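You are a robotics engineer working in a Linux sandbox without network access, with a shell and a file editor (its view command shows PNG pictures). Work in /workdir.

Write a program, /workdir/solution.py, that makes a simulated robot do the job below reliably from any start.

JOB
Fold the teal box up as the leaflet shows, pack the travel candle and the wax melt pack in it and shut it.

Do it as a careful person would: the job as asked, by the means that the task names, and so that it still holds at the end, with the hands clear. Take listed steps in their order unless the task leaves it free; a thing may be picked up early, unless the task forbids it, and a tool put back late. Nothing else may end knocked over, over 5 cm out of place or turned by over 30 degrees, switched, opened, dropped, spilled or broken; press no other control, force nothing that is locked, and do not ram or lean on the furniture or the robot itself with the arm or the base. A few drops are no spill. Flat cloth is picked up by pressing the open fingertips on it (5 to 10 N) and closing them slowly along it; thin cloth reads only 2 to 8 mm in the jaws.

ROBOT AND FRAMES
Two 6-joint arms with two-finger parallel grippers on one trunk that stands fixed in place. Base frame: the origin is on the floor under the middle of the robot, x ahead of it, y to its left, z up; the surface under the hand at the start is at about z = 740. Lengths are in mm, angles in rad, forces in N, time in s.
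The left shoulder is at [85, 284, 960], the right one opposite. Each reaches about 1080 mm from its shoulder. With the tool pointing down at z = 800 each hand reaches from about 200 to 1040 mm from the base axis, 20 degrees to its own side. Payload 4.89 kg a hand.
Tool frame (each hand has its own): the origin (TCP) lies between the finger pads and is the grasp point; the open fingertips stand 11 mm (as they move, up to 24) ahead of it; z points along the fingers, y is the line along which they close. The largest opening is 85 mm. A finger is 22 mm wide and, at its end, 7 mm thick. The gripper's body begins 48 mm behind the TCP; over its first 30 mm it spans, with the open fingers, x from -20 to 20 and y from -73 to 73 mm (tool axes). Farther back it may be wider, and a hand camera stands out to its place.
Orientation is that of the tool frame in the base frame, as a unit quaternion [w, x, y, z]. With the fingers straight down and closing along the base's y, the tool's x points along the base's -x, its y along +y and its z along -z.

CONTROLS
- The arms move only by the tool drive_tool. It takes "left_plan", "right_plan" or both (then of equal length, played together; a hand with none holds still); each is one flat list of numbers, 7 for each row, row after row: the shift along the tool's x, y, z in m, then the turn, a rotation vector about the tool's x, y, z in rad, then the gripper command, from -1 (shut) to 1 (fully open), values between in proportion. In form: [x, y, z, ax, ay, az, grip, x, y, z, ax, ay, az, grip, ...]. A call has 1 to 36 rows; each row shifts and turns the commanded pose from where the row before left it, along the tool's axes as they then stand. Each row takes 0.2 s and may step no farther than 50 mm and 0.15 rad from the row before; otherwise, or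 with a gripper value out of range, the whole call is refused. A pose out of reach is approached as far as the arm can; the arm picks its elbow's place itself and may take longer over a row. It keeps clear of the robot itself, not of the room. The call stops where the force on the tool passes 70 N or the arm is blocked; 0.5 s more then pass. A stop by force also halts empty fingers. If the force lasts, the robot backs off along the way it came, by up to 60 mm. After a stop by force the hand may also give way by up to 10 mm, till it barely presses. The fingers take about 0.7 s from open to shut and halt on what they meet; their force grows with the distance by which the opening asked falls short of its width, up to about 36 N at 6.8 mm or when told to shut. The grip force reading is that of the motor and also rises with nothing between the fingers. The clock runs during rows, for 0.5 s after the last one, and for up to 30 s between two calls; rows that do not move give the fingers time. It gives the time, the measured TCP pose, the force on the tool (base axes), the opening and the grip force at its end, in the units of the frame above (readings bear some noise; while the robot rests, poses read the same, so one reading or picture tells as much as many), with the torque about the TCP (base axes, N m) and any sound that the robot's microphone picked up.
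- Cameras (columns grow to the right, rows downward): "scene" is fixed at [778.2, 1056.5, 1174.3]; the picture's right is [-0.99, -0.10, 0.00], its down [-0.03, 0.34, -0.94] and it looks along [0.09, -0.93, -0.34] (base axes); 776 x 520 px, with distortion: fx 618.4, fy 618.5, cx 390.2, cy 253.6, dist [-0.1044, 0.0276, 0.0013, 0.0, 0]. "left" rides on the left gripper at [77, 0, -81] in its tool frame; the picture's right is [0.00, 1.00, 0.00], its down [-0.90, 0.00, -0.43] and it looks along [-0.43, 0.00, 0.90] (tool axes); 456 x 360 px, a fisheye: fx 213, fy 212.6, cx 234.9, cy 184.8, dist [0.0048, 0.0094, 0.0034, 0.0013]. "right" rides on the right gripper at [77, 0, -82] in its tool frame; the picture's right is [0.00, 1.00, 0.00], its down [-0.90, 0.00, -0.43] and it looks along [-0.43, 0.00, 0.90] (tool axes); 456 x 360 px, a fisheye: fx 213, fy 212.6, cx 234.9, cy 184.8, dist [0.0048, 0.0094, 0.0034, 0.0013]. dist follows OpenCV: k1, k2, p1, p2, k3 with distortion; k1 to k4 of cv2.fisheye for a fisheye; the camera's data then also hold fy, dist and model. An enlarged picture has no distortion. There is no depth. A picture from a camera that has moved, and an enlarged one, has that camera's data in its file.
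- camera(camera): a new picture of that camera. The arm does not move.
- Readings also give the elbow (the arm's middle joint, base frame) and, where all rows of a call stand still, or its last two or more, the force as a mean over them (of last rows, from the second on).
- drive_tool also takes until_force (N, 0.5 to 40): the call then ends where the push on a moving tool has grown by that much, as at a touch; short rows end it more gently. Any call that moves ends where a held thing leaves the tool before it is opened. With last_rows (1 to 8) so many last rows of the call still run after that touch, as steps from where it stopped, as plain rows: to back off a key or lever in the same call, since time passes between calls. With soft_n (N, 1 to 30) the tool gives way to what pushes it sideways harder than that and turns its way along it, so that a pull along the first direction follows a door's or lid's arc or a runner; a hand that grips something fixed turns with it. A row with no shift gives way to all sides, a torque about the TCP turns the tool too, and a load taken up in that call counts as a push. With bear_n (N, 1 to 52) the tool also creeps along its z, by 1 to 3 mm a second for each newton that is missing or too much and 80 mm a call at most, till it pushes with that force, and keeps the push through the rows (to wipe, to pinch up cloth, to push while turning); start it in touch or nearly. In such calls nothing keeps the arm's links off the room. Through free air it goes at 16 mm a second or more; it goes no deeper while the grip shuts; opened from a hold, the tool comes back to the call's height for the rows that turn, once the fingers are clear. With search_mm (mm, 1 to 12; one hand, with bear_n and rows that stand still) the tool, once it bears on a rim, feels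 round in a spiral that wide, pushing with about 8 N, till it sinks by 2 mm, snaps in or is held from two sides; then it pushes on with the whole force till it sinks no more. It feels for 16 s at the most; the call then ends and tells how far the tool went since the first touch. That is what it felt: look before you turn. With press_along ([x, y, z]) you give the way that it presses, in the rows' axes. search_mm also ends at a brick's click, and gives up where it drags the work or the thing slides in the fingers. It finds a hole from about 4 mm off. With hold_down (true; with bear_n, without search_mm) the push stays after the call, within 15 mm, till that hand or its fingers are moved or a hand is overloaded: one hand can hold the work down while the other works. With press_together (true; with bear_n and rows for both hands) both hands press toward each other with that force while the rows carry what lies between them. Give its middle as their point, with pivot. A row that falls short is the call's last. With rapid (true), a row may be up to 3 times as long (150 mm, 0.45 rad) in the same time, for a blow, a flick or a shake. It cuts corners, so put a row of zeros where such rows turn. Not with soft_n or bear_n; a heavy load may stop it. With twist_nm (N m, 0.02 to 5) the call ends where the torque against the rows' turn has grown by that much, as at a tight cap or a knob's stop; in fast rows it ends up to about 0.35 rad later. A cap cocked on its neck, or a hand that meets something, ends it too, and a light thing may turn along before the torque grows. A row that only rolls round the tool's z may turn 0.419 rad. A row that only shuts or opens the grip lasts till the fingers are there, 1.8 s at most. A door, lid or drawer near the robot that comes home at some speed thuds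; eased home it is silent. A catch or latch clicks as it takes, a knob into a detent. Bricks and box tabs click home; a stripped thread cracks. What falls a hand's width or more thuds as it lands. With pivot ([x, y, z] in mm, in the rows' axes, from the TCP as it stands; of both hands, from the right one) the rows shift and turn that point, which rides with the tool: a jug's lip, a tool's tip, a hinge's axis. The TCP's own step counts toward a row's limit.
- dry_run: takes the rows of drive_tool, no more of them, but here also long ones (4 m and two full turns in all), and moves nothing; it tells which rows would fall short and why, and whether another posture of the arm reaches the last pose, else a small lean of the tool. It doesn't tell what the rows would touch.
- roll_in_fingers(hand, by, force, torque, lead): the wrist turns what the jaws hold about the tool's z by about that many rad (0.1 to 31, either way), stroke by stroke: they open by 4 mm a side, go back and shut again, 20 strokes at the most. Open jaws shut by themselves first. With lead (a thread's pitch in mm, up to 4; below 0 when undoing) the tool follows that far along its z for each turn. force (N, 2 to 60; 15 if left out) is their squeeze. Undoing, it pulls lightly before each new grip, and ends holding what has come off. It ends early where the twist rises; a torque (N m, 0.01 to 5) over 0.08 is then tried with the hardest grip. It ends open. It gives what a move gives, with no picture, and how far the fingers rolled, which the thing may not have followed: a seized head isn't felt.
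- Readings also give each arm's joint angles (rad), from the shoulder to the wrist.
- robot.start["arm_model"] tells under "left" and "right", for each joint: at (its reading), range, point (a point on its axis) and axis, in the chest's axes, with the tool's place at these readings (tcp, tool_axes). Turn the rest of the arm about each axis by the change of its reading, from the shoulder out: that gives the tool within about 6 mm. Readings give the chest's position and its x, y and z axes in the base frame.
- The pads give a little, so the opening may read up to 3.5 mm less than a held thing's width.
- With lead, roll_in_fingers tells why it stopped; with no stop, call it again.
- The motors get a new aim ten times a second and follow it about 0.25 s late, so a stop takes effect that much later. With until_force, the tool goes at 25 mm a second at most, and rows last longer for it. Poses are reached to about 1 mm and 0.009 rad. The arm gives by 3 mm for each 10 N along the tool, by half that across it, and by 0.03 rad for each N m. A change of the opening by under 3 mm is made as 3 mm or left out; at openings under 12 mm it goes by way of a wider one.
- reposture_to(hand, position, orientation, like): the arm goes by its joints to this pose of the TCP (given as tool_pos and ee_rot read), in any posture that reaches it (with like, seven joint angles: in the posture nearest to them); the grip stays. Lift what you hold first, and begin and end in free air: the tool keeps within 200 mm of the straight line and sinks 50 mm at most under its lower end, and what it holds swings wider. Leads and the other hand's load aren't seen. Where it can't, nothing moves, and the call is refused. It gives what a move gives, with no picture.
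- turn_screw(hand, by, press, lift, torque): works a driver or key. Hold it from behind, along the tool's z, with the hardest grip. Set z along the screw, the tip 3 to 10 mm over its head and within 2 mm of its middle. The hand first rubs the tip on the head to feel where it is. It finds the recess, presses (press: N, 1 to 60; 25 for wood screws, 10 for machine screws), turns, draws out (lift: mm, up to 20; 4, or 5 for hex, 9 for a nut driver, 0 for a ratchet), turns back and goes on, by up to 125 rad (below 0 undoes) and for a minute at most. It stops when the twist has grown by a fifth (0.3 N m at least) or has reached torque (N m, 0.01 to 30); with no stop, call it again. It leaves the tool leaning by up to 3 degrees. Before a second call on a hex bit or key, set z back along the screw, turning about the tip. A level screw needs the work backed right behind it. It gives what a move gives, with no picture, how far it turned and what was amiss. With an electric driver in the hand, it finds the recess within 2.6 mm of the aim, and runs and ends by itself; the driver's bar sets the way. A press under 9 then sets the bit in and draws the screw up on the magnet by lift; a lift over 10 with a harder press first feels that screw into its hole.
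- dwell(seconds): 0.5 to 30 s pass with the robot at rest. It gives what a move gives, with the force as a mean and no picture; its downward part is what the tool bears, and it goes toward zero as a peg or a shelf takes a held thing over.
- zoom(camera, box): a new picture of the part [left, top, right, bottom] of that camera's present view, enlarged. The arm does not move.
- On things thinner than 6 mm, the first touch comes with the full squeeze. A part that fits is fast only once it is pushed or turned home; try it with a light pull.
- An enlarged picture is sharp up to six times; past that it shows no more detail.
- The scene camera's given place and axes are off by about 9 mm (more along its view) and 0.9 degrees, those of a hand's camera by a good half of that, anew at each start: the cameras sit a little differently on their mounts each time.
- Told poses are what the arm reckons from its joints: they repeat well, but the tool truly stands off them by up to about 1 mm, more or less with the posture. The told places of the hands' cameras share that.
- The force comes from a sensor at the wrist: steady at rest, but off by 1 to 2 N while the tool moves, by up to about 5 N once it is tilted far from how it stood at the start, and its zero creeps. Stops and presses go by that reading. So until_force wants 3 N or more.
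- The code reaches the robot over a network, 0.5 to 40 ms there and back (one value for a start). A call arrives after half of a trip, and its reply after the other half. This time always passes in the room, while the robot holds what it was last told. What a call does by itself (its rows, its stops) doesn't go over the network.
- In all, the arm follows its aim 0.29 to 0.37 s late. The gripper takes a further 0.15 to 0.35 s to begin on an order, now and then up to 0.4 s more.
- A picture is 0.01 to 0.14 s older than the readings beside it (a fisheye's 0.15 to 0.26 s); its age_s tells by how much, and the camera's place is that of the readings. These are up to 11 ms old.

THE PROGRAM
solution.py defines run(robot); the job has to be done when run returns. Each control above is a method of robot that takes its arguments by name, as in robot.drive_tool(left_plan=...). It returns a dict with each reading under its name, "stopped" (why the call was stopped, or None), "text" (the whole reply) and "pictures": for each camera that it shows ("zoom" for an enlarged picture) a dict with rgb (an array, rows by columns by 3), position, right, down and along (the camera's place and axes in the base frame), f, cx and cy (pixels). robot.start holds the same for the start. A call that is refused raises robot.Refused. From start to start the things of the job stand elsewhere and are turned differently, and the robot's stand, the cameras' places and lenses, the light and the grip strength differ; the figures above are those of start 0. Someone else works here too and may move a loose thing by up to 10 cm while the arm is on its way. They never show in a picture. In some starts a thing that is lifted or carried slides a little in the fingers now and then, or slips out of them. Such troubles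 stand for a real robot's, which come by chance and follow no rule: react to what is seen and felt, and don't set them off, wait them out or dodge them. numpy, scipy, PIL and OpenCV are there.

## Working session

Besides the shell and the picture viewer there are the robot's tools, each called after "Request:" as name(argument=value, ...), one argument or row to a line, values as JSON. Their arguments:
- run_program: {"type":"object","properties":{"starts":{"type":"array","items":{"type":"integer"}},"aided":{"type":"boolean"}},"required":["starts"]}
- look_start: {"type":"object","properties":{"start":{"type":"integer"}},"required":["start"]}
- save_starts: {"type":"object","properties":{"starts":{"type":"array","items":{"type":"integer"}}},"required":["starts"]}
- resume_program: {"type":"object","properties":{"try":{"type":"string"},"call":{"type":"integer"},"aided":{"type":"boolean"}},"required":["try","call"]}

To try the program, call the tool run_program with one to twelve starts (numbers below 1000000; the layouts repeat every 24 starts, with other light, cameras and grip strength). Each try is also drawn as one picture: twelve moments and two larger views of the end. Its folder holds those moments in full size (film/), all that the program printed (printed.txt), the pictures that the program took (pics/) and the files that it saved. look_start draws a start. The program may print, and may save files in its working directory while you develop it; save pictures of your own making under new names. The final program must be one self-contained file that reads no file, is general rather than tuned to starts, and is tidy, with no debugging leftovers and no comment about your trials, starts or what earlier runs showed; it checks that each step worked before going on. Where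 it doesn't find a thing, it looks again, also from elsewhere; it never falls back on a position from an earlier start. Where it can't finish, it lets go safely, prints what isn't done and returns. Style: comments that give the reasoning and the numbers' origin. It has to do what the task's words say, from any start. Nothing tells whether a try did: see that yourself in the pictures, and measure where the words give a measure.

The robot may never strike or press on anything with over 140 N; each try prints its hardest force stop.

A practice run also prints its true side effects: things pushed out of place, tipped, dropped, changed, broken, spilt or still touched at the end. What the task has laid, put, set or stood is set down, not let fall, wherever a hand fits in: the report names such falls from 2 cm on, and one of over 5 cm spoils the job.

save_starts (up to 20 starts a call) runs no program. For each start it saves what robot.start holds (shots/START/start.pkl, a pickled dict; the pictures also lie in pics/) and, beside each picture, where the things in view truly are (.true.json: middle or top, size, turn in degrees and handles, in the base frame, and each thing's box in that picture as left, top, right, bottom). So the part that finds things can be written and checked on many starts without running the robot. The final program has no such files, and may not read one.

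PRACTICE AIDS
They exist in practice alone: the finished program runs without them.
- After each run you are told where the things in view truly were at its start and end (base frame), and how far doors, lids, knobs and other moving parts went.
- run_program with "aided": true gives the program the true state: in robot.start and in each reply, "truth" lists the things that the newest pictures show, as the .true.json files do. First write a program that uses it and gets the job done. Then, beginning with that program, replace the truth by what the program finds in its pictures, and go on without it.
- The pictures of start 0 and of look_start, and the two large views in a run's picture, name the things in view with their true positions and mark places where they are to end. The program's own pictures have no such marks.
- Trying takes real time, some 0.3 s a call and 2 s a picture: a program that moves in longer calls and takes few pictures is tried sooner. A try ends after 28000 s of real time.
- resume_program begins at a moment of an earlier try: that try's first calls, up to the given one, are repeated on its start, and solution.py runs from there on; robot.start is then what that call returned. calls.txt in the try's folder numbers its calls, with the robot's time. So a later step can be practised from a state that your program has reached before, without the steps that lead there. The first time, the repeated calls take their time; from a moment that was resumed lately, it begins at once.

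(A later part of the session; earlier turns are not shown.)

Request:
run_program(
  starts=[24,27,29,31,32,34,35,38,40,41,42,44],
  aided=true,
)

```text
start 24: the program ran to its end; ended at 725 s after 381 calls; force stops 0; side effects: none; picture: runs/049_start24/film.png
truly, at the start (base frame, mm): teal box middle [783.0, 195.0, 741.0], turned 68.0 degrees; travel candle middle [912.0, 409.0, 754.0], turned 38.0 degrees; teal box inside top [781.0, 196.0, 743.0], turned 68.0 degrees; wax melt pack middle [905.0, -80.0, 751.0], turned -58.0 degrees; teal box lid flap middle [561.0, 285.0, 741.0], turned to -0.0 degrees (shut 90.0, open 0.0); teal box right lid wing middle [662.0, 343.0, 741.0], turned to 0.0 degrees (shut 90.0, open 0.0); teal box left side middle [745.0, 101.0, 741.0], turned to 0.0 degrees (shut 90.0, open 0.0); teal box left back ear middle [667.0, 132.0, 741.0], turned to 0.0 degrees (shut 90.0, open 0.0); teal box lid middle [630.0, 257.0, 741.0], turned to -0.0 degrees (shut 90.0, open 0.0); teal box left front ear middle [825.0, 69.0, 741.0], turned to -0.0 degrees (shut 90.0, open 0.0); teal box right back ear middle [743.0, 321.0, 741.0], turned to 0.0 degrees (shut 90.0, open 0.0); teal box left lid wing middle [594.0, 172.0, 741.0], turned to 0.0 degrees (shut 90.0, open 0.0); teal box back wall middle [704.0, 227.0, 741.0], turned to -0.0 degrees (shut 90.0, open 0.0); teal box front wall middle [861.0, 164.0, 741.0], turned to -0.0 degrees (shut 90.0, open 0.0); teal box wall top middle [884.0, 155.0, 741.0], turned to -0.0 degrees (shut 90.0, open 0.0); teal box right side middle [821.0, 290.0, 741.0], turned to 0.0 degrees (shut 90.0, open 0.0)
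truly, at the end (base frame, mm): teal box middle [702.0, -30.0, 741.0], turned 0.0 degrees; teal box inside top [702.0, -28.0, 743.0], turned 0.0 degrees; teal box wall top middle [702.0, -91.0, 783.0], turned to 85.4 degrees (shut 90.0, open 0.0); teal box front wall middle [702.0, -94.0, 762.0], turned to 89.3 degrees (shut 90.0, open 0.0); teal box lid flap middle [702.0, -82.0, 771.0], turned to 87.8 degrees (shut 90.0, open 0.0); teal box left lid wing middle [625.0, -26.0, 770.0], turned to 91.2 degrees (shut 90.0, open 0.0); teal box lid middle [702.0, -22.0, 785.0], turned to 91.0 degrees (shut 90.0, open 0.0); teal box back wall middle [701.0, 36.0, 762.0], turned to 86.7 degrees (shut 90.0, open 0.0); teal box left side middle [620.0, -30.0, 762.0], turned to 90.7 degrees (shut 90.0, open 0.0); teal box right side middle [783.0, -29.0, 762.0], turned to 90.5 degrees (shut 90.0, open 0.0)
truly, parts that move: teal box lid flap turns from 90 (shut) to 0 (open) degrees: -0 at the start, -0 to 100.3 on the way, 87.8 at the end; teal box right lid wing turns from 90 (shut) to 0 (open) degrees: 0 at the start, 0 to 160.9 on the way, 93 at the end; teal box left side turns from 90 (shut) to 0 (open) degrees: 0 at the start, -0.1 to 157.5 on the way, 90.7 at the end; teal box left back ear turns from 90 (shut) to 0 (open) degrees: 0 at the start, -68.2 to 154 on the way, 89.3 at the end; teal box lid turns from 90 (shut) to 0 (open) degrees: -0 at the start, -2 to 91 on the way, 91 at the end; teal box left front ear turns from 90 (shut) to 0 (open) degrees: -0 at the start, -68.2 to 151.2 on the way, 89.5 at the end; teal box right back ear turns from 90 (shut) to 0 (open) degrees: 0 at the start, -58.3 to 153.7 on the way, 89.3 at the end; teal box left lid wing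 turns from 90 (shut) to 0 (open) degrees: 0 at the start, 0 to 157.6 on the way, 91.2 at the end
3.6 lean15
   c28 items tra[914.0, 413.0] err[2.0, 4.0] z14 wax[690.0, -341.0] err[2.0, -1.0],-0 z11
   c34 picked travel candle left w51.8 F16.8 lean0
   c42 items tra[768.0, 421.0] err[2.0, 1.0] z14 wax[690.0, -341.0] err[2.0, -1.0],-0 z11
## 2 raise the sides c42 t64 real286
c50 t68 loc (201,195,68) sup0.86/483 err(-0.8,2.8,0.0)
c60 t89 loc (166,-45,35) sup0.92/424 err(-0.2,1.9,-0.4)
c75 t111 loc (80,-58,-23) sup0.82/529 err(-1.8,2.3,0.1)
c89 t133 loc (7,-17,-79) sup0.82/474 err(-1.7,-1.0,-0.4)
c102 t146 loc (7,-3,-89) sup0.72/472 err(-1.0,-1.3,0.2)
c117 t181 loc (9,-4,-89) sup0.76/664 err(0.7,-0.2,0.4) RS89[92] RF-27 RB-27[-30]
c132 t213 loc (10,-5,-88) sup0.78/663 err(0.7,-0.0,0.5) LS91 RS89[93] LF-34 RF-27 LB-34 RB-27[-31]
## 3 turn in the front ears c132 t213 real1198
c147 t243 loc (11,-5,-88) sup0.80/648 err(-0.1,0.3,-0.3) LS84 RS89[93] LF86 RF-27 LB-34 RB-27[-30]
c162 t273 loc (12,-5,-89) sup0.81/635 err(0.5,-0.4,0.5) LS84 RS83[87] LF86 RF86 LB-34 RB-27[-30]
## 4 roll the front wall over c162 t273 real1560
## 5 press its tabs home c182 t316 real1804
c196 t345 loc (149,-3,-270) sup0.96/483 err(-1.9,1.2,0.2) LB-34[-38] RB-27[-30]
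   c201 HEARD click, click
## 6 turn in the back ears c203 t357 real2002
c218 t388 loc (151,-2,-270) sup0.70/555 err(-0.3,0.8,0.4) LB88 RB-27
c233 t419 loc (152,-2,-270) sup0.71/544 err(-0.1,1.5,0.4) LB88[91] RB88[91]
## 7 raise the back wall c233 t419 real2333
c249 t453 loc (151,-2,-269) sup0.69/461 err(-0.2,2.7,0.6) RB88[91] BW40 LID1[-1]
## 8 fold the lid's wings and flap c249 t453 real2497
c276 t510 loc (152,-2,-270) sup0.72/591 err(0.3,1.7,0.4) RB88[91] BW8 LID0 LW91[95]
c291 t540 loc (153,-2,-270) sup0.72/614 err(0.0,1.4,0.5) RB88[91] BW9 LID0 LW91[95] RW93
c305 t566 loc (153,-2,-269) sup0.71/614 err(-0.5,1.2,0.6) RB88[91] BW10 LID0 LW91[95] FL54
c321 t603 loc (153,-2,-270) sup0.71/482 err(-0.6,1.9,0.4) RB88[91] BW44 LID1 LW91[95] FL54[51]
## 9 pack the candle and the wax melts c321 t603 real3330
   c332 picked travel candle left w52.6 F21.0 lean0
   c339 items tra[728.0, 40.0] err[-2.0, 6.0] z17 wax[690.0, -341.0] err[2.0, -1.0],-0 z11
   c345 picked wax melt pack right w41.8 F16.0 lean0
   c352 items tra[728.0, 40.0] err[-2.0, 6.0] z17 wax[732.0, -36.0] err[1.0, -0.0],0 z14
## 10 shut the lid c352 t659 real3601
c366 t681 loc (121,-29,-360) sup0.90/379 err(-0.9,0.5,0.4) BW43 LID0 LW91[95] FL54[51]
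c381 t725 loc (121,-31,-360) sup0.95/415 err(-1.7,-0.5,-0.1) BW87[90] LID91[86] LW91[95] FL88
## done c381 t725 real3965

start 27: the program ran to its end; ended at 1005 s after 517 calls; force stops 1, the hardest at 70 N; side effects: none; picture: runs/049_start27/film.png
truly, at the start (base frame, mm): teal box middle [671.0, -78.0, 741.0], turned -24.0 degrees; travel candle middle [882.0, -6.0, 754.0], turned -152.0 degrees; teal box inside top [672.0, -77.0, 743.0], turned -24.0 degrees; wax melt pack middle [886.0, -116.0, 751.0], turned 71.0 degrees; teal box left lid wing middle [655.0, 111.0, 741.0], turned to 0.0 degrees (shut 90.0, open 0.0); teal box left back ear middle [612.0, 40.0, 741.0], turned to 0.0 degrees (shut 90.0, open 0.0); teal box left side middle [578.0, -37.0, 741.0], turned to 0.0 degrees (shut 90.0, open 0.0); teal box lid middle [738.0, 72.0, 741.0], turned to -0.0 degrees (shut 90.0, open 0.0); teal box back wall middle [706.0, -1.0, 741.0], turned to -0.0 degrees (shut 90.0, open 0.0); teal box inner wall middle [618.0, -199.0, 741.0], turned to 0.0 degrees (shut 90.0, open 0.0); teal box lid flap middle [768.0, 140.0, 741.0], turned to 0.0 degrees (shut 90.0, open 0.0); teal box wall top middle [627.0, -178.0, 741.0], turned to -0.0 degrees (shut 90.0, open 0.0); teal box right front ear middle [729.0, -199.0, 741.0], turned to -0.0 degrees (shut 90.0, open 0.0); teal box left front ear middle [543.0, -116.0, 741.0], turned to -0.0 degrees (shut 90.0, open 0.0); teal box front wall middle [637.0, -156.0, 741.0], turned to -0.0 degrees (shut 90.0, open 0.0); teal box right lid wing middle [823.0, 37.0, 741.0], turned to 0.0 degrees (shut 90.0, open 0.0)
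truly, at the end (base frame, mm): teal box middle [670.0, 11.0, 741.0], turned 95.0 degrees; travel candle middle [638.0, -343.0, 754.0], turned -151.0 degrees; teal box inside top [669.0, 11.0, 743.0], turned 95.0 degrees; wax melt pack middle [717.0, -459.0, 751.0], turned 73.0 degrees; teal box left lid wing middle [519.0, -78.0, 780.0], turned to 96.5 degrees (shut 90.0, open 0.0); teal box right side middle [663.0, 92.0, 762.0], turned to 90.6 degrees (shut 90.0, open 0.0); teal box right lid wing middle [505.0, 74.0, 780.0], turned to 89.3 degrees (shut 90.0, open 0.0); teal box right back ear middle [604.0, 64.0, 762.0], turned to 88.8 degrees (shut 90.0, open 0.0); teal box left side middle [678.0, -70.0, 762.0], turned to 90.6 degrees (shut 90.0, open 0.0); teal box left back ear middle [614.0, -52.0, 762.0], turned to 87.6 degrees (shut 90.0, open 0.0); teal box wall top middle [731.0, 17.0, 783.0], turned to 86.6 degrees (shut 90.0, open 0.0); teal box lid middle [510.0, -3.0, 765.0], turned to 7.1 degrees (shut 90.0, open 0.0); teal box back wall middle [586.0, 4.0, 745.0], turned to 9.4 degrees (shut 90.0, open 0.0); teal box inner wall middle [727.0, 17.0, 763.0], turned to 92.4 degrees (shut 90.0, open 0.0); teal box front wall middle [735.0, 17.0, 762.0], turned to 89.3 degrees (shut 90.0, open 0.0); teal box lid flap middle [446.0, -9.0, 767.0], turned to -79.9 degrees (shut 90.0, open 0.0)
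truly, parts that move: teal box left lid wing turns from 90 (shut) to 0 (open) degrees: 0 at the start, 0 to 166.1 on the way, 96.5 at the end; teal box left back ear turns from 90 (shut) to 0 (open) degrees: 0 at the start, -67.5 to 153.4 on the way, 87.6 at the end; teal box left side turns from 90 (shut) to 0 (open) degrees: 0 at the start, 0 to 157.3 on the way, 90.6 at the end; teal box lid turns from 90 (shut) to 0 (open) degrees: -0 at the start, -2 to 27.5 on the way, 7.1 at the end; teal box back wall turns from 90 (shut) to 0 (open) degrees: -0 at the start, -0.5 to 88.9 on the way, 9.4 at the end; teal box inner wall turns from 90 (shut) to 0 (open) degrees: 0 at the start, 0 to 108.2 on the way, 92.4 at the end; teal box lid flap turns from 90 (shut) to 0 (open) degrees: 0 at the start, -140 to 100 on the way, -79.9 at the end; teal box wall top turns from 90 (shut) to 0 (open) degrees: -0 at the start, -0 to 98.6 on the way, 86.6 at the end
9 t590 loc (156,3,-271) sup0.64/631 err(3.1,-0.7,0.4) LB88[91] RB89[94] BW10[12] LID0[-2] FL14[90]
c330 t630 loc (153,1,-271) sup0.80/1422 err(0.7,1.5,-0.1) LB88[91] RB89[94] BW11
c333 t637 loc (156,3,-271) sup0.65/634 err(3.2,-0.9,0.4) LB88[91] RB89[94] BW11[13] LID0 FL2[88]
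c354 t678 loc (154,1,-271) sup0.79/1406 err(1.0,1.2,-0.1) LB88[91] RB89[94] BW12
   c354 TROUBLE at until:1032 < fold_lid:1162
c354 t678 trouble (154,1,-271) err(1.0,1.2,-0.1) LB88[91] RB89[94] BW12
Could not fold the lid's wings and flap: the lid flap stands at 92 degrees
c358 t684 loc (154,-1,-271) sup0.78/507 err(-0.6,1.4,-0.2) LB88[91] RB89[94] BW12[15] LID0[-3] FL0[-4]
c394 t755 loc (155,0,-272) sup0.79/1404 err(0.1,2.1,-0.6) LB88[91] RB89[94] BW8
c397 t763 loc (157,3,-271) sup0.65/632 err(2.8,-0.3,0.0) LB88[91] RB89[94] BW8[10] LID0 FL13[93]
c408 t784 loc (158,3,-271) sup0.63/655 err(3.3,-0.8,0.1) LB88[91] RB89[94] BW9[12] LID0[-3] FL2[103]
c421 t805 loc (155,0,-272) sup0.91/1437 err(0.1,1.8,-0.5) LB88[91] RB89[94] BW9
c442 t854 loc (155,-0,-272) sup0.79/1403 err(1.0,1.6,-0.7) LB88[91] RB89[94] BW10
   c442 TROUBLE at until:1032 < fold_lid:1162
c442 t854 trouble (155,-0,-272) err(1.0,1.6,-0.7) LB88[91] RB89[94] BW10
Could not fold the lid's wings and flap: the lid flap stands at 92 degrees
c446 t860 loc (155,-1,-272) sup0.81/509 err(-0.1,2.2,-0.8) LB88[91] RB89[94] BW10[13] LID0[-3] FL17[13]
c472 t915 loc (160,1,-272) sup0.64/628 err(2.8,-1.4,-0.0) LB88[91] RB89[94] BW8[11] LID0[-3] FL12[91]
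c479 t922 loc (155,-4,-273) sup0.73/513 err(-2.4,3.3,-1.3) LB88[91] RB89[94] BW8[11] LID0[-3] FL12[93]
c489 t943 loc (147,3,-271) sup0.76/523 err(-0.5,1.7,-0.8) LB88[91] RB89[94] BW8[11] LID-0[-3] FL12[93]
c501 t968 loc (149,7,-270) sup0.68/582 err(3.7,-0.4,0.1) LB88[91] RB89[94] BW9[12] LID0[-3] FL4[461]
   c513 STOP stopped in row 9 (right hand): the force on the tool passed its limit at 70 N (the readings are from after the stop); the commanded pose is now the me
   c513 TROUBLE at swing:1019 < crease:1153 < <lambda>:1162 < until:1033 < fold_lid:1162
c513 t997 trouble (150,7,-270) err(-5.2,-10.7,-5.0) tilt16 LB88[91] RB89[94] BW10[0] LID6[0] FL-80[61]
Could not fold the lid's wings and flap: an arm was stopped: stopped in row 9 (right hand): the force on the tool passed its limit at 70 N (the readings are from after the stop); the commanded pose is now the measured one
FAILED RuntimeError('gave up')
run:1371
c517 t1005 end (150,7,-270) err(-5.0,-8.8,-5.0) LB88[91] RB89[94] BW9[0] LID7[0]

start 29: the program ran to its end; ended at 696 s after 375 calls; force stops 0; side effects: none; picture: runs/049_start29/film.png
truly, at the start (base frame, mm): teal box middle [770.0, -168.0, 741.0], turned -126.0 degrees; travel candle middle [630.0, 52.0, 754.0], turned -8.0 degrees; teal box inside top [771.0, -169.0, 743.0], turned -126.0 degrees; wax melt pack middle [755.0, -412.0, 751.0], turned -127.0 degrees; teal box right front ear middle [640.0, -200.0, 741.0], turned to -0.0 degrees (shut 90.0, open 0.0); teal box right side middle [710.0, -251.0, 741.0], turned to 0.0 degrees (shut 90.0, open 0.0); teal box right back ear middle [779.0, -300.0, 741.0], turned to 0.0 degrees (shut 90.0, open 0.0); teal box inner wall middle [663.0, -91.0, 741.0], turned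 to 0.0 degrees (shut 90.0, open 0.0); teal box wall top middle [682.0, -105.0, 741.0], turned to -0.0 degrees (shut 90.0, open 0.0); teal box front wall middle [701.0, -119.0, 741.0], turned to -0.0 degrees (shut 90.0, open 0.0); teal box left front ear middle [759.0, -35.0, 741.0], turned to -0.0 degrees (shut 90.0, open 0.0); teal box right lid wing middle [852.0, -340.0, 741.0], turned to 0.0 degrees (shut 90.0, open 0.0); teal box back wall middle [839.0, -217.0, 741.0], turned to -0.0 degrees (shut 90.0, open 0.0)
truly, at the end (base frame, mm): teal box inside top [649.0, -27.0, 743.0], turned 0.0 degrees; teal box wall top middle [649.0, -90.0, 783.0], turned to 85.6 degrees (shut 90.0, open 0.0); teal box front wall middle [649.0, -93.0, 762.0], turned to 89.3 degrees (shut 90.0, open 0.0); teal box inner wall middle [649.0, -86.0, 763.0], turned to 93.4 degrees (shut 90.0, open 0.0); teal box lid flap middle [649.0, -82.0, 766.0], turned to 86.2 degrees (shut 90.0, open 0.0); teal box back wall middle [649.0, 36.0, 762.0], turned to 86.9 degrees (shut 90.0, open 0.0); teal box lid middle [649.0, -22.0, 782.0], turned to 93.2 degrees (shut 90.0, open 0.0); teal box left side middle [568.0, -29.0, 762.0], turned to 90.7 degrees (shut 90.0, open 0.0); teal box left lid wing middle [574.0, -24.0, 767.0], turned to 94.7 degrees (shut 90.0, open 0.0); teal box right lid wing middle [725.0, -25.0, 767.0], turned to 93.8 degrees (shut 90.0, open 0.0); teal box right side middle [731.0, -29.0, 762.0], turned to 90.7 degrees (shut 90.0, open 0.0)
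truly, parts that move: teal box right front ear turns from 90 (shut) to 0 (open) degrees: -0 at the start, -69.2 to 151.8 on the way, 89.5 at the end; teal box right side turns from 90 (shut) to 0 (open) degrees: 0 at the start, 0 to 157.7 on the way, 90.7 at the end; teal box right back ear turns from 90 (shut) to 0 (open) degrees: 0 at the start, -69.1 to 156.4 on the way, 89.3 at the end; teal box inner wall turns from 90 (shut) to 0 (open) degrees: 0 at the start, 0 to 108.9 on the way, 93.4 at the end; teal box wall top turns from 90 (shut) to 0 (open) degrees: -0 at the start, -0 to 98.6 on the way, 85.6 at the end; teal box front wall turns from 90 (shut) to 0 (open) degrees: -0 at the start, -0.1 to 90.8 on the way, 89.3 at the end; teal box left front ear turns from 90 (shut) to 0 (open) degrees: -0 at the start, -67.2 to 153.7 on the way, 89.5 at the end; teal box right lid wing turns from 90 (shut) to 0 (open) degrees: 0 at the start, 0 to 161.8 on the way, 93.8 at the end
box and the goods c0 t0 real0
c10 t14 survey edge 531.0 (241,-168,-126) err(-1.1,2.1,0.4)
   mounts {'left': [3.6, 6.7, -4.8, 0.2, -0.6, -0.7], 'right': [-6.3, -1.3, 0.6, -0.6, 0.2, -0.1]}
   c10 items tra[632.0, 50.0] err[2.0, -2.0] z14 wax[758.0, -414.0] err[3.0, -2.0],-0 z11
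## 1 put the goods aside c10 t14 real72
   c18 picked travel candle left w52.8 F5.8 lean0
   c26 items tra[640.0, 342.0] err[4.0, -0.0] z14 wax[758.0, -414.0] err[3.0, -2.0],-0 z11
## 2 raise the sides c26 t42 real162
c46 t47 loc (240,-168,-126) sup0.85/507 err(-1.2,0.9,0.4)
c56 t65 loc (88,6,-126) sup0.89/456 err(-2.3,0.6,0.2)
c69 t85 loc (15,5,-94) sup0.92/423 err(-1.2,1.2,-0.1)
c82 t98 loc (10,1,-91) sup0.88/492 err(-0.9,1.7,0.1)
c97 t133 loc (11,2,-91) sup0.92/676 err(-0.7,1.6,0.0) RS91 RF-36 RB-36
c112 t165 loc (12,1,-91) sup0.97/671 err(-1.4,1.2,0.2) LS91 RS91 LF-34 RF-36 LB-34 RB-36
## 3 turn in the front ears c112 t165 real859
c127 t196 loc (13,1,-91) sup0.97/658 err(-1.1,2.4,0.3) LS84 RS91 LF88 RF-36 LB-34 RB-36
c142 t227 loc (14,1,-91) sup0.95/636 err(-1.0,2.0,0.3) LS84 RS85 LF88 RF86 LB-34 RB-36
## 4 roll the front wall over c142 t227 real1161
## 5 press its tabs home c162 t270 real1378
c176 t300 loc (151,2,-270) sup0.97/507 err(0.9,-1.6,0.4) LB-34 RB-36
   c181 HEARD click, click
## 6 turn in the back ears c183 t311 real1590
c198 t342 loc (150,2,-270) sup0.97/551 err(1.0,-0.6,0.3) LB88 RB-36
c213 t373 loc (150,2,-270) sup0.96/548 err(0.7,-0.4,0.3) LB88 RB90[93]
## 7 raise the back wall c213 t373 real1940
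c229 t406 loc (150,2,-270) sup0.89/468 err(1.1,-0.5,0.1) BW41 LID1
## 8 fold the lid's wings and flap c229 t406 real2110
c256 t464 loc (151,2,-270) sup0.94/615 err(1.5,-0.2,0.1) BW8 LID0 LW95
c271 t493 loc (151,2,-270) sup0.95/617 err(1.2,-0.3,0.1) BW9 LID0 RW94
c285 t520 loc (152,2,-270) sup0.95/616 err(1.2,-0.8,0.1) BW10 LID0[2] FL56
c301 t556 loc (151,2,-270) sup0.87/492 err(0.9,0.5,0.1) BW45 LID1 FL56[54]
## 9 pack the candle and the wax melts c301 t556 real2758
   c326 picked travel candle left w52.8 F20.0 lean0
   c333 items tra[679.0, 42.0] err[-0.0, 6.0] z17 wax[758.0, -414.0] err[3.0, -2.0],-0 z11
   c339 picked wax melt pack right w41.6 F10.3 lean0
   c346 items tra[679.0, 42.0] err[-0.0, 6.0] z17 wax[683.0, -31.0] err[5.0, 0.0],0 z14
## 10 shut the lid c346 t630 real3050
c360 t652 loc (119,-28,-360) sup0.91/370 err(1.2,1.2,0.0) BW44 LID1 FL56[53]
c375 t696 loc (120,-28,-360) sup0.91/445 err(1.6,0.6,-0.1) RB89[93] BW87 LID93[88] FL86
## done c375 t696 real3434

start 31: the program ran to its end; ended at 714 s after 373 calls; force stops 0; side effects: none; picture: runs/049_start31/film.png
truly, at the start (base frame, mm): teal box middle [726.0, -53.0, 741.0], turned 32.0 degrees; travel candle middle [911.0, 210.0, 754.0], turned -132.0 degrees; teal box inside top [725.0, -52.0, 743.0], turned 32.0 degrees; wax melt pack middle [1033.0, -80.0, 751.0], turned 89.0 degrees; teal box lid flap middle [598.0, 149.0, 741.0], turned to 0.0 degrees (shut 90.0, open 0.0); teal box left front ear middle [686.0, -181.0, 741.0], turned to -0.0 degrees (shut 90.0, open 0.0); teal box right lid wing middle [714.0, 137.0, 741.0], turned to 0.0 degrees (shut 90.0, open 0.0); teal box lid middle [638.0, 86.0, 741.0], turned to -0.0 degrees (shut 90.0, open 0.0);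 teal box left side middle [640.0, -108.0, 741.0], turned to 0.0 degrees (shut 90.0, open 0.0); teal box right back ear middle [767.0, 73.0, 741.0], turned to 0.0 degrees (shut 90.0, open 0.0); teal box left lid wing middle [559.0, 39.0, 741.0], turned to 0.0 degrees (shut 90.0, open 0.0); teal box back wall middle [681.0, 19.0, 741.0], turned to -0.0 degrees (shut 90.0, open 0.0); teal box wall top middle [784.0, -145.0, 741.0], turned to -0.0 degrees (shut 90.0, open 0.0); teal box inner wall middle [797.0, -165.0, 741.0], turned to 0.0 degrees (shut 90.0, open 0.0); teal box front wall middle [771.0, -125.0, 741.0], turned to -0.0 degrees (shut 90.0, open 0.0); teal box left back ear middle [595.0, -37.0, 741.0], turned to 0.0 degrees (shut 90.0, open 0.0)
truly, at the end (base frame, mm): teal box inside top [699.0, -27.0, 743.0], turned 0.0 degrees; teal box wall top middle [699.0, -90.0, 783.0], turned to 85.2 degrees (shut 90.0, open 0.0); teal box front wall middle [699.0, -93.0, 762.0], turned to 89.3 degrees (shut 90.0, open 0.0); teal box lid flap middle [699.0, -82.0, 768.0], turned to 87.7 degrees (shut 90.0, open 0.0); teal box inner wall middle [699.0, -86.0, 763.0], turned to 93.8 degrees (shut 90.0, open 0.0); teal box back wall middle [700.0, 36.0, 762.0], turned to 87.5 degrees (shut 90.0, open 0.0); teal box lid middle [699.0, -22.0, 783.0], turned to 91.6 degrees (shut 90.0, open 0.0); teal box left lid wing middle [624.0, -24.0, 768.0], turned to 95.3 degrees (shut 90.0, open 0.0); teal box left side middle [618.0, -28.0, 762.0], turned to 90.5 degrees (shut 90.0, open 0.0); teal box right side middle [781.0, -29.0, 762.0], turned to 88.8 degrees (shut 90.0, open 0.0)
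truly, parts that move: teal box lid flap turns from 90 (shut) to 0 (open) degrees: 0 at the start, 0 to 100.2 on the way, 87.7 at the end; teal box left front ear turns from 90 (shut) to 0 (open) degrees: -0 at the start, -60.7 to 151 on the way, 89.5 at the end; teal box right lid wing turns from 90 (shut) to 0 (open) degrees: 0 at the start, 0 to 161.7 on the way, 93.8 at the end; teal box lid turns from 90 (shut) to 0 (open) degrees: -0 at the start, -2 to 91.6 on the way, 91.6 at the end; teal box left side turns from 90 (shut) to 0 (open) degrees: 0 at the start, 0 to 155.2 on the way, 90.5 at the end; teal box right back ear turns from 90 (shut) to 0 (open) degrees: 0 at the start, -46.6 to 154.4 on the way, 89.3 at the end; teal box left lid wing turns from 90 (shut) to 0 (open) degrees: 0 at the start, 0 to 164.4 on the way, 95.3 at the end; teal box back wall turns from 90 (shut) to 0 (open) degrees: -0 at the start, -0.2 to 90.6 on the way, 87.5 at the end
[2.0, -0.0] z14 wax[1035.0, -77.0] err[2.0, 3.0],1 z11
   c46 picked wax melt pack right w41.6 F13.1 lean38
   c54 items tra[687.0, 338.0] err[2.0, -0.0] z14 wax[690.0, -340.0] err[2.0, 2.0],0 z11
## 2 raise the sides c54 t66 real269
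c58 t70 loc (146,-53,32) sup0.93/471 err(-1.3,0.9,0.5)
c68 t89 loc (64,-51,-41) sup0.92/533 err(-1.9,0.9,0.6)
c81 t110 loc (9,-9,-85) sup0.92/476 err(-0.6,0.2,0.2)
c94 t124 loc (9,-1,-89) sup0.86/506 err(-0.6,0.5,-0.3)
c109 t158 loc (10,-1,-89) sup0.84/662 err(0.5,-0.1,-0.3) RS88 RF-21 RB-21
c124 t191 loc (11,-2,-89) sup0.94/658 err(-0.2,0.1,-0.2) LS89 RS88 LF-29 RF-21 LB-29 RB-21
## 3 turn in the front ears c124 t191 real952
c139 t222 loc (12,-2,-89) sup0.87/646 err(0.3,1.2,0.0) LS84 RS88 LF86 RF-21 LB-29 RB-21
c154 t254 loc (12,-1,-89) sup0.91/633 err(0.4,0.5,-0.1) LS84 RS82 LF86 RF89 LB-29 RB-21
## 4 roll the front wall over c154 t254 real1257
## 5 press its tabs home c174 t296 real1481
c178 t300 loc (12,-2,-90) sup0.91/501 err(0.8,-1.1,-0.1) LB-29[-33] RB-21
c188 t326 loc (147,-1,-269) sup0.92/518 err(0.7,1.3,0.5) LB-29 RB-21[-25]
   c193 HEARD click, click
## 6 turn in the back ears c195 t338 real1696
c210 t369 loc (149,-1,-270) sup0.85/549 err(1.0,-0.1,0.3) LB88[91] RB-21
c225 t401 loc (150,-1,-270) sup0.84/543 err(1.1,0.4,0.4) LB88[91] RB88[91]
## 7 raise the back wall c225 t401 real2038
c241 t437 loc (151,-1,-270) sup0.76/431 err(0.8,-0.6,0.2) LB88[91] BW40 LID1
## 8 fold the lid's wings and flap c241 t437 real2225
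c268 t496 loc (152,-1,-270) sup0.87/583 err(0.9,-0.6,-0.0) LB88[91] BW8 LID0 LW95
c283 t528 loc (152,-1,-270) sup0.88/647 err(0.9,-1.0,0.0) LB88[91] BW9 LID0 RW94
c297 t554 loc (153,-0,-270) sup0.84/646 err(1.6,-1.3,0.2) LB88[91] BW10[14] LID0[-5] FL55[50]
c313 t593 loc (154,-1,-270) sup0.78/458 err(0.4,-0.6,0.1) LB88[91] BW44[47] LID1[-1] FL55[48]
## 9 pack the candle and the wax melts c313 t593 real2860
   c324 picked travel candle left w52.8 F17.7 lean0
   c331 items tra[729.0, 38.0] err[0.0, 5.0] z17 wax[690.0, -340.0] err[2.0, 2.0],0 z11
   c337 picked wax melt pack right w41.6 F11.6 lean0
   c344 items tra[729.0, 38.0] err[0.0, 5.0] z17 wax[732.0, -34.0] err[4.0, 1.0],0 z14
## 10 shut the lid c344 t648 real3097
c348 t649 loc (151,-2,-271) sup0.85/478 err(-1.1,1.9,-0.6) LB88[91] BW44[48] LID1[-2] FL55[49]
c358 t670 loc (119,-26,-360) sup0.85/412 err(-1.5,4.1,0.0) LB88[91] BW43 LID0[6] FL55[42]
c373 t714 loc (120,-26,-360) sup0.78/436 err(-1.5,3.4,-0.3) BW88[92] LID92[85] FL88
## done c373 t714 real3484

start 32: the program ran to its end; ended at 694 s after 350 calls; force stops 0; side effects: none; picture: runs/049_start32/film.png
truly, at the start (base frame, mm): teal box middle [676.0, 20.0, 741.0], turned -153.0 degrees; travel candle middle [1004.0, 14.0, 754.0], turned 24.0 degrees; teal box inside top [677.0, 18.0, 743.0], turned -153.0 degrees; wax melt pack middle [667.0, -294.0, 751.0], turned 96.0 degrees; teal box inner wall middle [617.0, 138.0, 741.0], turned to 0.0 degrees (shut 90.0, open 0.0); teal box wall top middle [627.0, 117.0, 741.0], turned to -0.0 degrees (shut 90.0, open 0.0); teal box front wall middle [638.0, 95.0, 741.0], turned to -0.0 degrees (shut 90.0, open 0.0); teal box left front ear middle [728.0, 143.0, 741.0], turned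 to -0.0 degrees (shut 90.0, open 0.0); teal box right front ear middle [546.0, 51.0, 741.0], turned to -0.0 degrees (shut 90.0, open 0.0); teal box right lid wing middle [670.0, -171.0, 741.0], turned to 0.0 degrees (shut 90.0, open 0.0); teal box left side middle [768.0, 66.0, 741.0], turned to 0.0 degrees (shut 90.0, open 0.0); teal box lid flap middle [785.0, -193.0, 741.0], turned to 0.0 degrees (shut 90.0, open 0.0); teal box right side middle [585.0, -26.0, 741.0], turned to 0.0 degrees (shut 90.0, open 0.0); teal box lid middle [751.0, -127.0, 741.0], turned to -0.0 degrees (shut 90.0, open 0.0); teal box back wall middle [715.0, -56.0, 741.0], turned to -0.0 degrees (shut 90.0, open 0.0); teal box right back ear middle [624.0, -101.0, 741.0], turned to 0.0 degrees (shut 90.0, open 0.0)
truly, at the end (base frame, mm): teal box middle [647.0, -28.0, 741.0], turned 0.0 degrees; teal box inside top [647.0, -27.0, 743.0], turned 0.0 degrees; teal box wall top middle [647.0, -89.0, 783.0], turned to 84.7 degrees (shut 90.0, open 0.0); teal box front wall middle [647.0, -93.0, 762.0], turned to 89.3 degrees (shut 90.0, open 0.0); teal box inner wall middle [647.0, -86.0, 763.0], turned to 94.2 degrees (shut 90.0, open 0.0); teal box lid flap middle [647.0, -81.0, 768.0], turned to 86.7 degrees (shut 90.0, open 0.0); teal box back wall middle [646.0, 37.0, 762.0], turned to 86.8 degrees (shut 90.0, open 0.0); teal box lid middle [647.0, -21.0, 783.0], turned to 92.6 degrees (shut 90.0, open 0.0); teal box left side middle [565.0, -28.0, 762.0], turned to 90.7 degrees (shut 90.0, open 0.0); teal box left lid wing middle [570.0, -24.0, 768.0], turned to 93.4 degrees (shut 90.0, open 0.0); teal box right side middle [728.0, -28.0, 762.0], turned to 90.7 degrees (shut 90.0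, open 0.0)
truly, parts that move: teal box inner wall turns from 90 (shut) to 0 (open) degrees: 0 at the start, 0 to 108.6 on the way, 94.2 at the end; teal box wall top turns from 90 (shut) to 0 (open) degrees: -0 at the start, -0 to 98.6 on the way, 84.7 at the end; teal box front wall turns from 90 (shut) to 0 (open) degrees: -0 at the start, -0 to 90.8 on the way, 89.3 at the end; teal box left front ear turns from 90 (shut) to 0 (open) degrees: -0 at the start, -65.5 to 151.4 on the way, 89.5 at the end; teal box right front ear turns from 90 (shut) to 0 (open) degrees: -0 at the start, -66.7 to 151.5 on the way, 89.5 at the end; teal box right lid wing turns from 90 (shut) to 0 (open) degrees: 0 at the start, 0 to 157 on the way, 90.9 at the end; teal box left side turns from 90 (shut) to 0 (open) degrees: 0 at the start, 0 to 156.7 on the way, 90.7 at the end; teal box lid flap turns from 90 (shut) to 0 (open) degrees: 0 at the start, 0 to 99.5 on the way, 86.7 at the end
1007.0, 13.0] err[3.0, -1.0] z14 wax[669.0, -295.0] err[2.0, -1.0],0 z11
## 1 put the goods aside c10 t14 real68
   c18 picked wax melt pack right w41.7 F11.3 lean0
   c26 items tra[1007.0, 13.0] err[3.0, -1.0] z14 wax[637.0, -339.0] err[1.0, 2.0],1 z11
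   c36 picked travel candle left w52.6 F17.3 lean28
   c44 items tra[636.0, 340.0] err[1.0, -2.0] z14 wax[637.0, -339.0] err[1.0, 2.0],1 z11
## 2 raise the sides c44 t66 real263
c48 t70 loc (148,20,-153) sup0.92/455 err(-0.2,-0.2,0.2)
c58 t90 loc (17,20,-100) sup0.93/485 err(0.0,-0.1,0.5)
c71 t104 loc (10,2,-91) sup0.89/515 err(-1.1,-0.5,0.1)
c86 t139 loc (10,3,-91) sup0.90/676 err(-0.7,-0.6,0.1) RS91 RF-33 RB-33
c101 t171 loc (12,2,-91) sup0.96/670 err(-1.2,-0.4,0.2) LS90 RS91 LF-32 RF-33 LB-32 RB-33
## 3 turn in the front ears c101 t171 real837
c116 t201 loc (13,2,-91) sup0.97/652 err(-1.2,-0.3,0.3) LS84 RS91 LF87 RF-33 LB-32 RB-33
c131 t231 loc (14,2,-91) sup0.95/640 err(-1.0,0.1,0.1) LS84 RS84 LF87 RF86 LB-32 RB-33
## 4 roll the front wall over c131 t231 real1164
## 5 press its tabs home c151 t275 real1384
c165 t304 loc (148,1,-270) sup0.94/520 err(1.2,0.6,0.2) LB-32 RB-33
   c170 HEARD click, click
## 6 turn in the back ears c172 t316 real1607
c187 t348 loc (150,1,-270) sup0.92/550 err(1.4,0.6,0.4) LB88[90] RB-33 WT85[88]
c202 t379 loc (151,1,-270) sup0.92/543 err(1.4,0.4,0.4) LB88[90] RB91[93] WT85[88]
## 7 raise the back wall c202 t379 real1952
c218 t416 loc (152,1,-270) sup0.82/440 err(1.3,0.1,0.0) WT85[88] BW40 LID1
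## 8 fold the lid's wings and flap c218 t416 real2133
c245 t473 loc (152,2,-270) sup0.96/585 err(2.0,0.3,0.1) WT85[88] BW8 LID0 LW94
c260 t506 loc (153,2,-270) sup0.95/647 err(1.8,-0.7,0.1) WT85[88] BW9 LID0 RW91
c274 t534 loc (153,2,-270) sup0.93/644 err(1.8,-0.4,0.2) WT85[88] BW10[13] LID0[-4] FL55[53]
c290 t573 loc (154,2,-270) sup0.78/469 err(1.6,-0.8,-0.2) WT85[88] BW45[49] LID1[-3] FL55[48]
## 9 pack the candle and the wax melts c290 t573 real2795
   c301 picked travel candle left w52.6 F16.8 lean0
   c308 items tra[679.0, 42.0] err[-1.0, 6.0] z17 wax[637.0, -339.0] err[1.0, 2.0],1 z11
   c314 picked wax melt pack right w41.7 F10.1 lean0
   c321 items tra[679.0, 42.0] err[-1.0, 6.0] z17 wax[680.0, -31.0] err[3.0, 1.0],0 z14
## 10 shut the lid c321 t628 real3003
c335 t650 loc (117,-26,-360) sup0.83/389 err(-1.6,3.5,0.3) WT85[88] BW44[48] LID0[-4] FL55[51]
c350 t694 loc (117,-25,-360) sup0.88/432 err(-2.5,2.8,0.2) RB89[93] WT85[88] BW87[89] LID93[86] FL87
## done c350 t694 real3387

start 34: the program ran to its end; ended at 708 s after 356 calls; force stops 0; side effects: none; picture: runs/049_start34/film.png
truly, at the start (base frame, mm): teal box middle [768.0, 116.0, 741.0], turned 144.0 degrees; travel candle middle [713.0, 342.0, 754.0], turned -48.0 degrees; teal box inside top [767.0, 115.0, 743.0], turned 144.0 degrees; wax melt pack middle [955.0, 26.0, 751.0], turned -57.0 degrees; teal box lid flap middle [627.0, -77.0, 741.0], turned to 0.0 degrees (shut 90.0, open 0.0); teal box lid middle [672.0, -16.0, 741.0], turned to -0.0 degrees (shut 90.0, open 0.0); teal box right lid wing middle [596.0, 36.0, 741.0], turned to 0.0 degrees (shut 90.0, open 0.0); teal box left lid wing middle [745.0, -73.0, 741.0], turned to 0.0 degrees (shut 90.0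, open 0.0); teal box right front ear middle [736.0, 246.0, 741.0], turned to -0.0 degrees (shut 90.0, open 0.0); teal box back wall middle [718.0, 48.0, 741.0], turned to -0.0 degrees (shut 90.0, open 0.0); teal box right side middle [685.0, 176.0, 741.0], turned to 0.0 degrees (shut 90.0, open 0.0); teal box right back ear middle [636.0, 108.0, 741.0], turned to 0.0 degrees (shut 90.0, open 0.0); teal box left back ear middle [801.0, -11.0, 741.0], turned to 0.0 degrees (shut 90.0, open 0.0); teal box inner wall middle [846.0, 223.0, 741.0], turned to 0.0 degrees (shut 90.0, open 0.0); teal box wall top middle [832.0, 204.0, 741.0], turned to -0.0 degrees (shut 90.0, open 0.0); teal box front wall middle [818.0, 185.0, 741.0], turned to -0.0 degrees (shut 90.0, open 0.0)
truly, at the end (base frame, mm): teal box inside top [645.0, -24.0, 743.0], turned 0.0 degrees; teal box wall top middle [645.0, -87.0, 783.0], turned to 85.2 degrees (shut 90.0, open 0.0); teal box front wall middle [645.0, -90.0, 762.0], turned to 89.3 degrees (shut 90.0, open 0.0); teal box lid flap middle [645.0, -79.0, 769.0], turned to 87.7 degrees (shut 90.0, open 0.0); teal box inner wall middle [645.0, -83.0, 763.0], turned to 93.8 degrees (shut 90.0, open 0.0); teal box back wall middle [645.0, 39.0, 762.0], turned to 87.2 degrees (shut 90.0, open 0.0); teal box lid middle [645.0, -19.0, 784.0], turned to 91.5 degrees (shut 90.0, open 0.0); teal box left lid wing middle [568.0, -22.0, 769.0], turned to 91.2 degrees (shut 90.0, open 0.0); teal box left side middle [564.0, -26.0, 762.0], turned to 90.4 degrees (shut 90.0, open 0.0); teal box right side middle [727.0, -26.0, 762.0], turned to 88.8 degrees (shut 90.0, open 0.0)
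truly, parts that move: teal box lid flap turns from 90 (shut) to 0 (open) degrees: 0 at the start, 0 to 98 on the way, 87.7 at the end; teal box lid turns from 90 (shut) to 0 (open) degrees: -0 at the start, -2 to 91.5 on the way, 91.5 at the end; teal box right lid wing turns from 90 (shut) to 0 (open) degrees: 0 at the start, 0 to 162.8 on the way, 94.4 at the end; teal box left lid wing turns from 90 (shut) to 0 (open) degrees: 0 at the start, 0 to 157.7 on the way, 91.2 at the end; teal box right front ear turns from 90 (shut) to 0 (open) degrees: -0 at the start, -32 to 154.3 on the way, 89.5 at the end; teal box back wall turns from 90 (shut) to 0 (open) degrees: -0 at the start, -0.2 to 90.6 on the way, 87.2 at the end; teal box right side turns from 90 (shut) to 0 (open) degrees: 0 at the start, 0 to 147.5 on the way, 88.8 at the end; teal box right back ear turns from 90 (shut) to 0 (open) degrees: 0 at the start, -31.9 to 154.1 on the way, 89.3 at the end

c10 t14 survey edge 528.0 (240,116,144) err(0.4,0.1,-0.1)
   mounts {'left': [0.8, -2.9, -6.1, -0.2, -0.1, -0.4], 'right': [6.6, -1.4, -7.2, -0.5, 0.2, -0.3]}
   c10 items tra[713.0, 344.0] err[-0.0, 2.0] z14 wax[956.0, 25.0] err[1.0, -1.0],0 z11
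## 1 put the goods aside c10 t14 real75
   c27 picked wax melt pack left w41.7 F10.8 lean28
   c35 items tra[713.0, 344.0] err[-0.0, 2.0] z14 wax[595.0, 418.0] err[2.0, 1.0],0 z11
## 2 raise the sides c35 t47 real193
c40 t52 loc (239,117,144) sup0.92/472 err(0.8,-0.1,0.1)
c50 t73 loc (81,74,201) sup0.93/559 err(1.2,0.3,0.1)
c64 t96 loc (4,16,259) sup0.90/476 err(0.0,-0.3,0.4)
c77 t110 loc (8,2,269) sup0.85/510 err(-0.4,-0.1,-0.1)
c92 t146 loc (9,3,269) sup0.91/658 err(0.5,0.4,-0.2) RS86 RF-14 RB-14
c107 t179 loc (10,2,269) sup0.98/659 err(0.4,0.2,-0.1) LS89 RS86 LF-28 RF-14 LB-29 RB-14
## 3 turn in the front ears c107 t179 real944
c122 t210 loc (11,1,269) sup0.98/642 err(0.6,0.3,0.0) LS83 RS86 LF88 RF-14 LB-29 RB-14
c137 t240 loc (12,1,269) sup0.95/639 err(0.8,1.4,-0.0) LS83 RS80 LF88 RF88 LB-28 RB-14
## 4 roll the front wall over c137 t240 real1246
## 5 press its tabs home c157 t286 real1511
c171 t315 loc (150,2,90) sup0.95/529 err(1.2,0.2,0.1) LB-28[-31] RB-14
   c176 HEARD click, click
## 6 turn in the back ears c178 t328 real1717
c193 t358 loc (150,1,90) sup0.95/537 err(-0.4,0.4,0.2) LB89 RB-14
c208 t390 loc (150,1,90) sup0.90/544 err(-0.3,0.2,0.3) LB89 RB88[92]
## 7 raise the back wall c208 t390 real2060
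c224 t427 loc (151,1,90) sup0.83/453 err(-1.1,-0.1,0.1) RB88[92] BW40 LID1
## 8 fold the lid's wings and flap c224 t427 real2227
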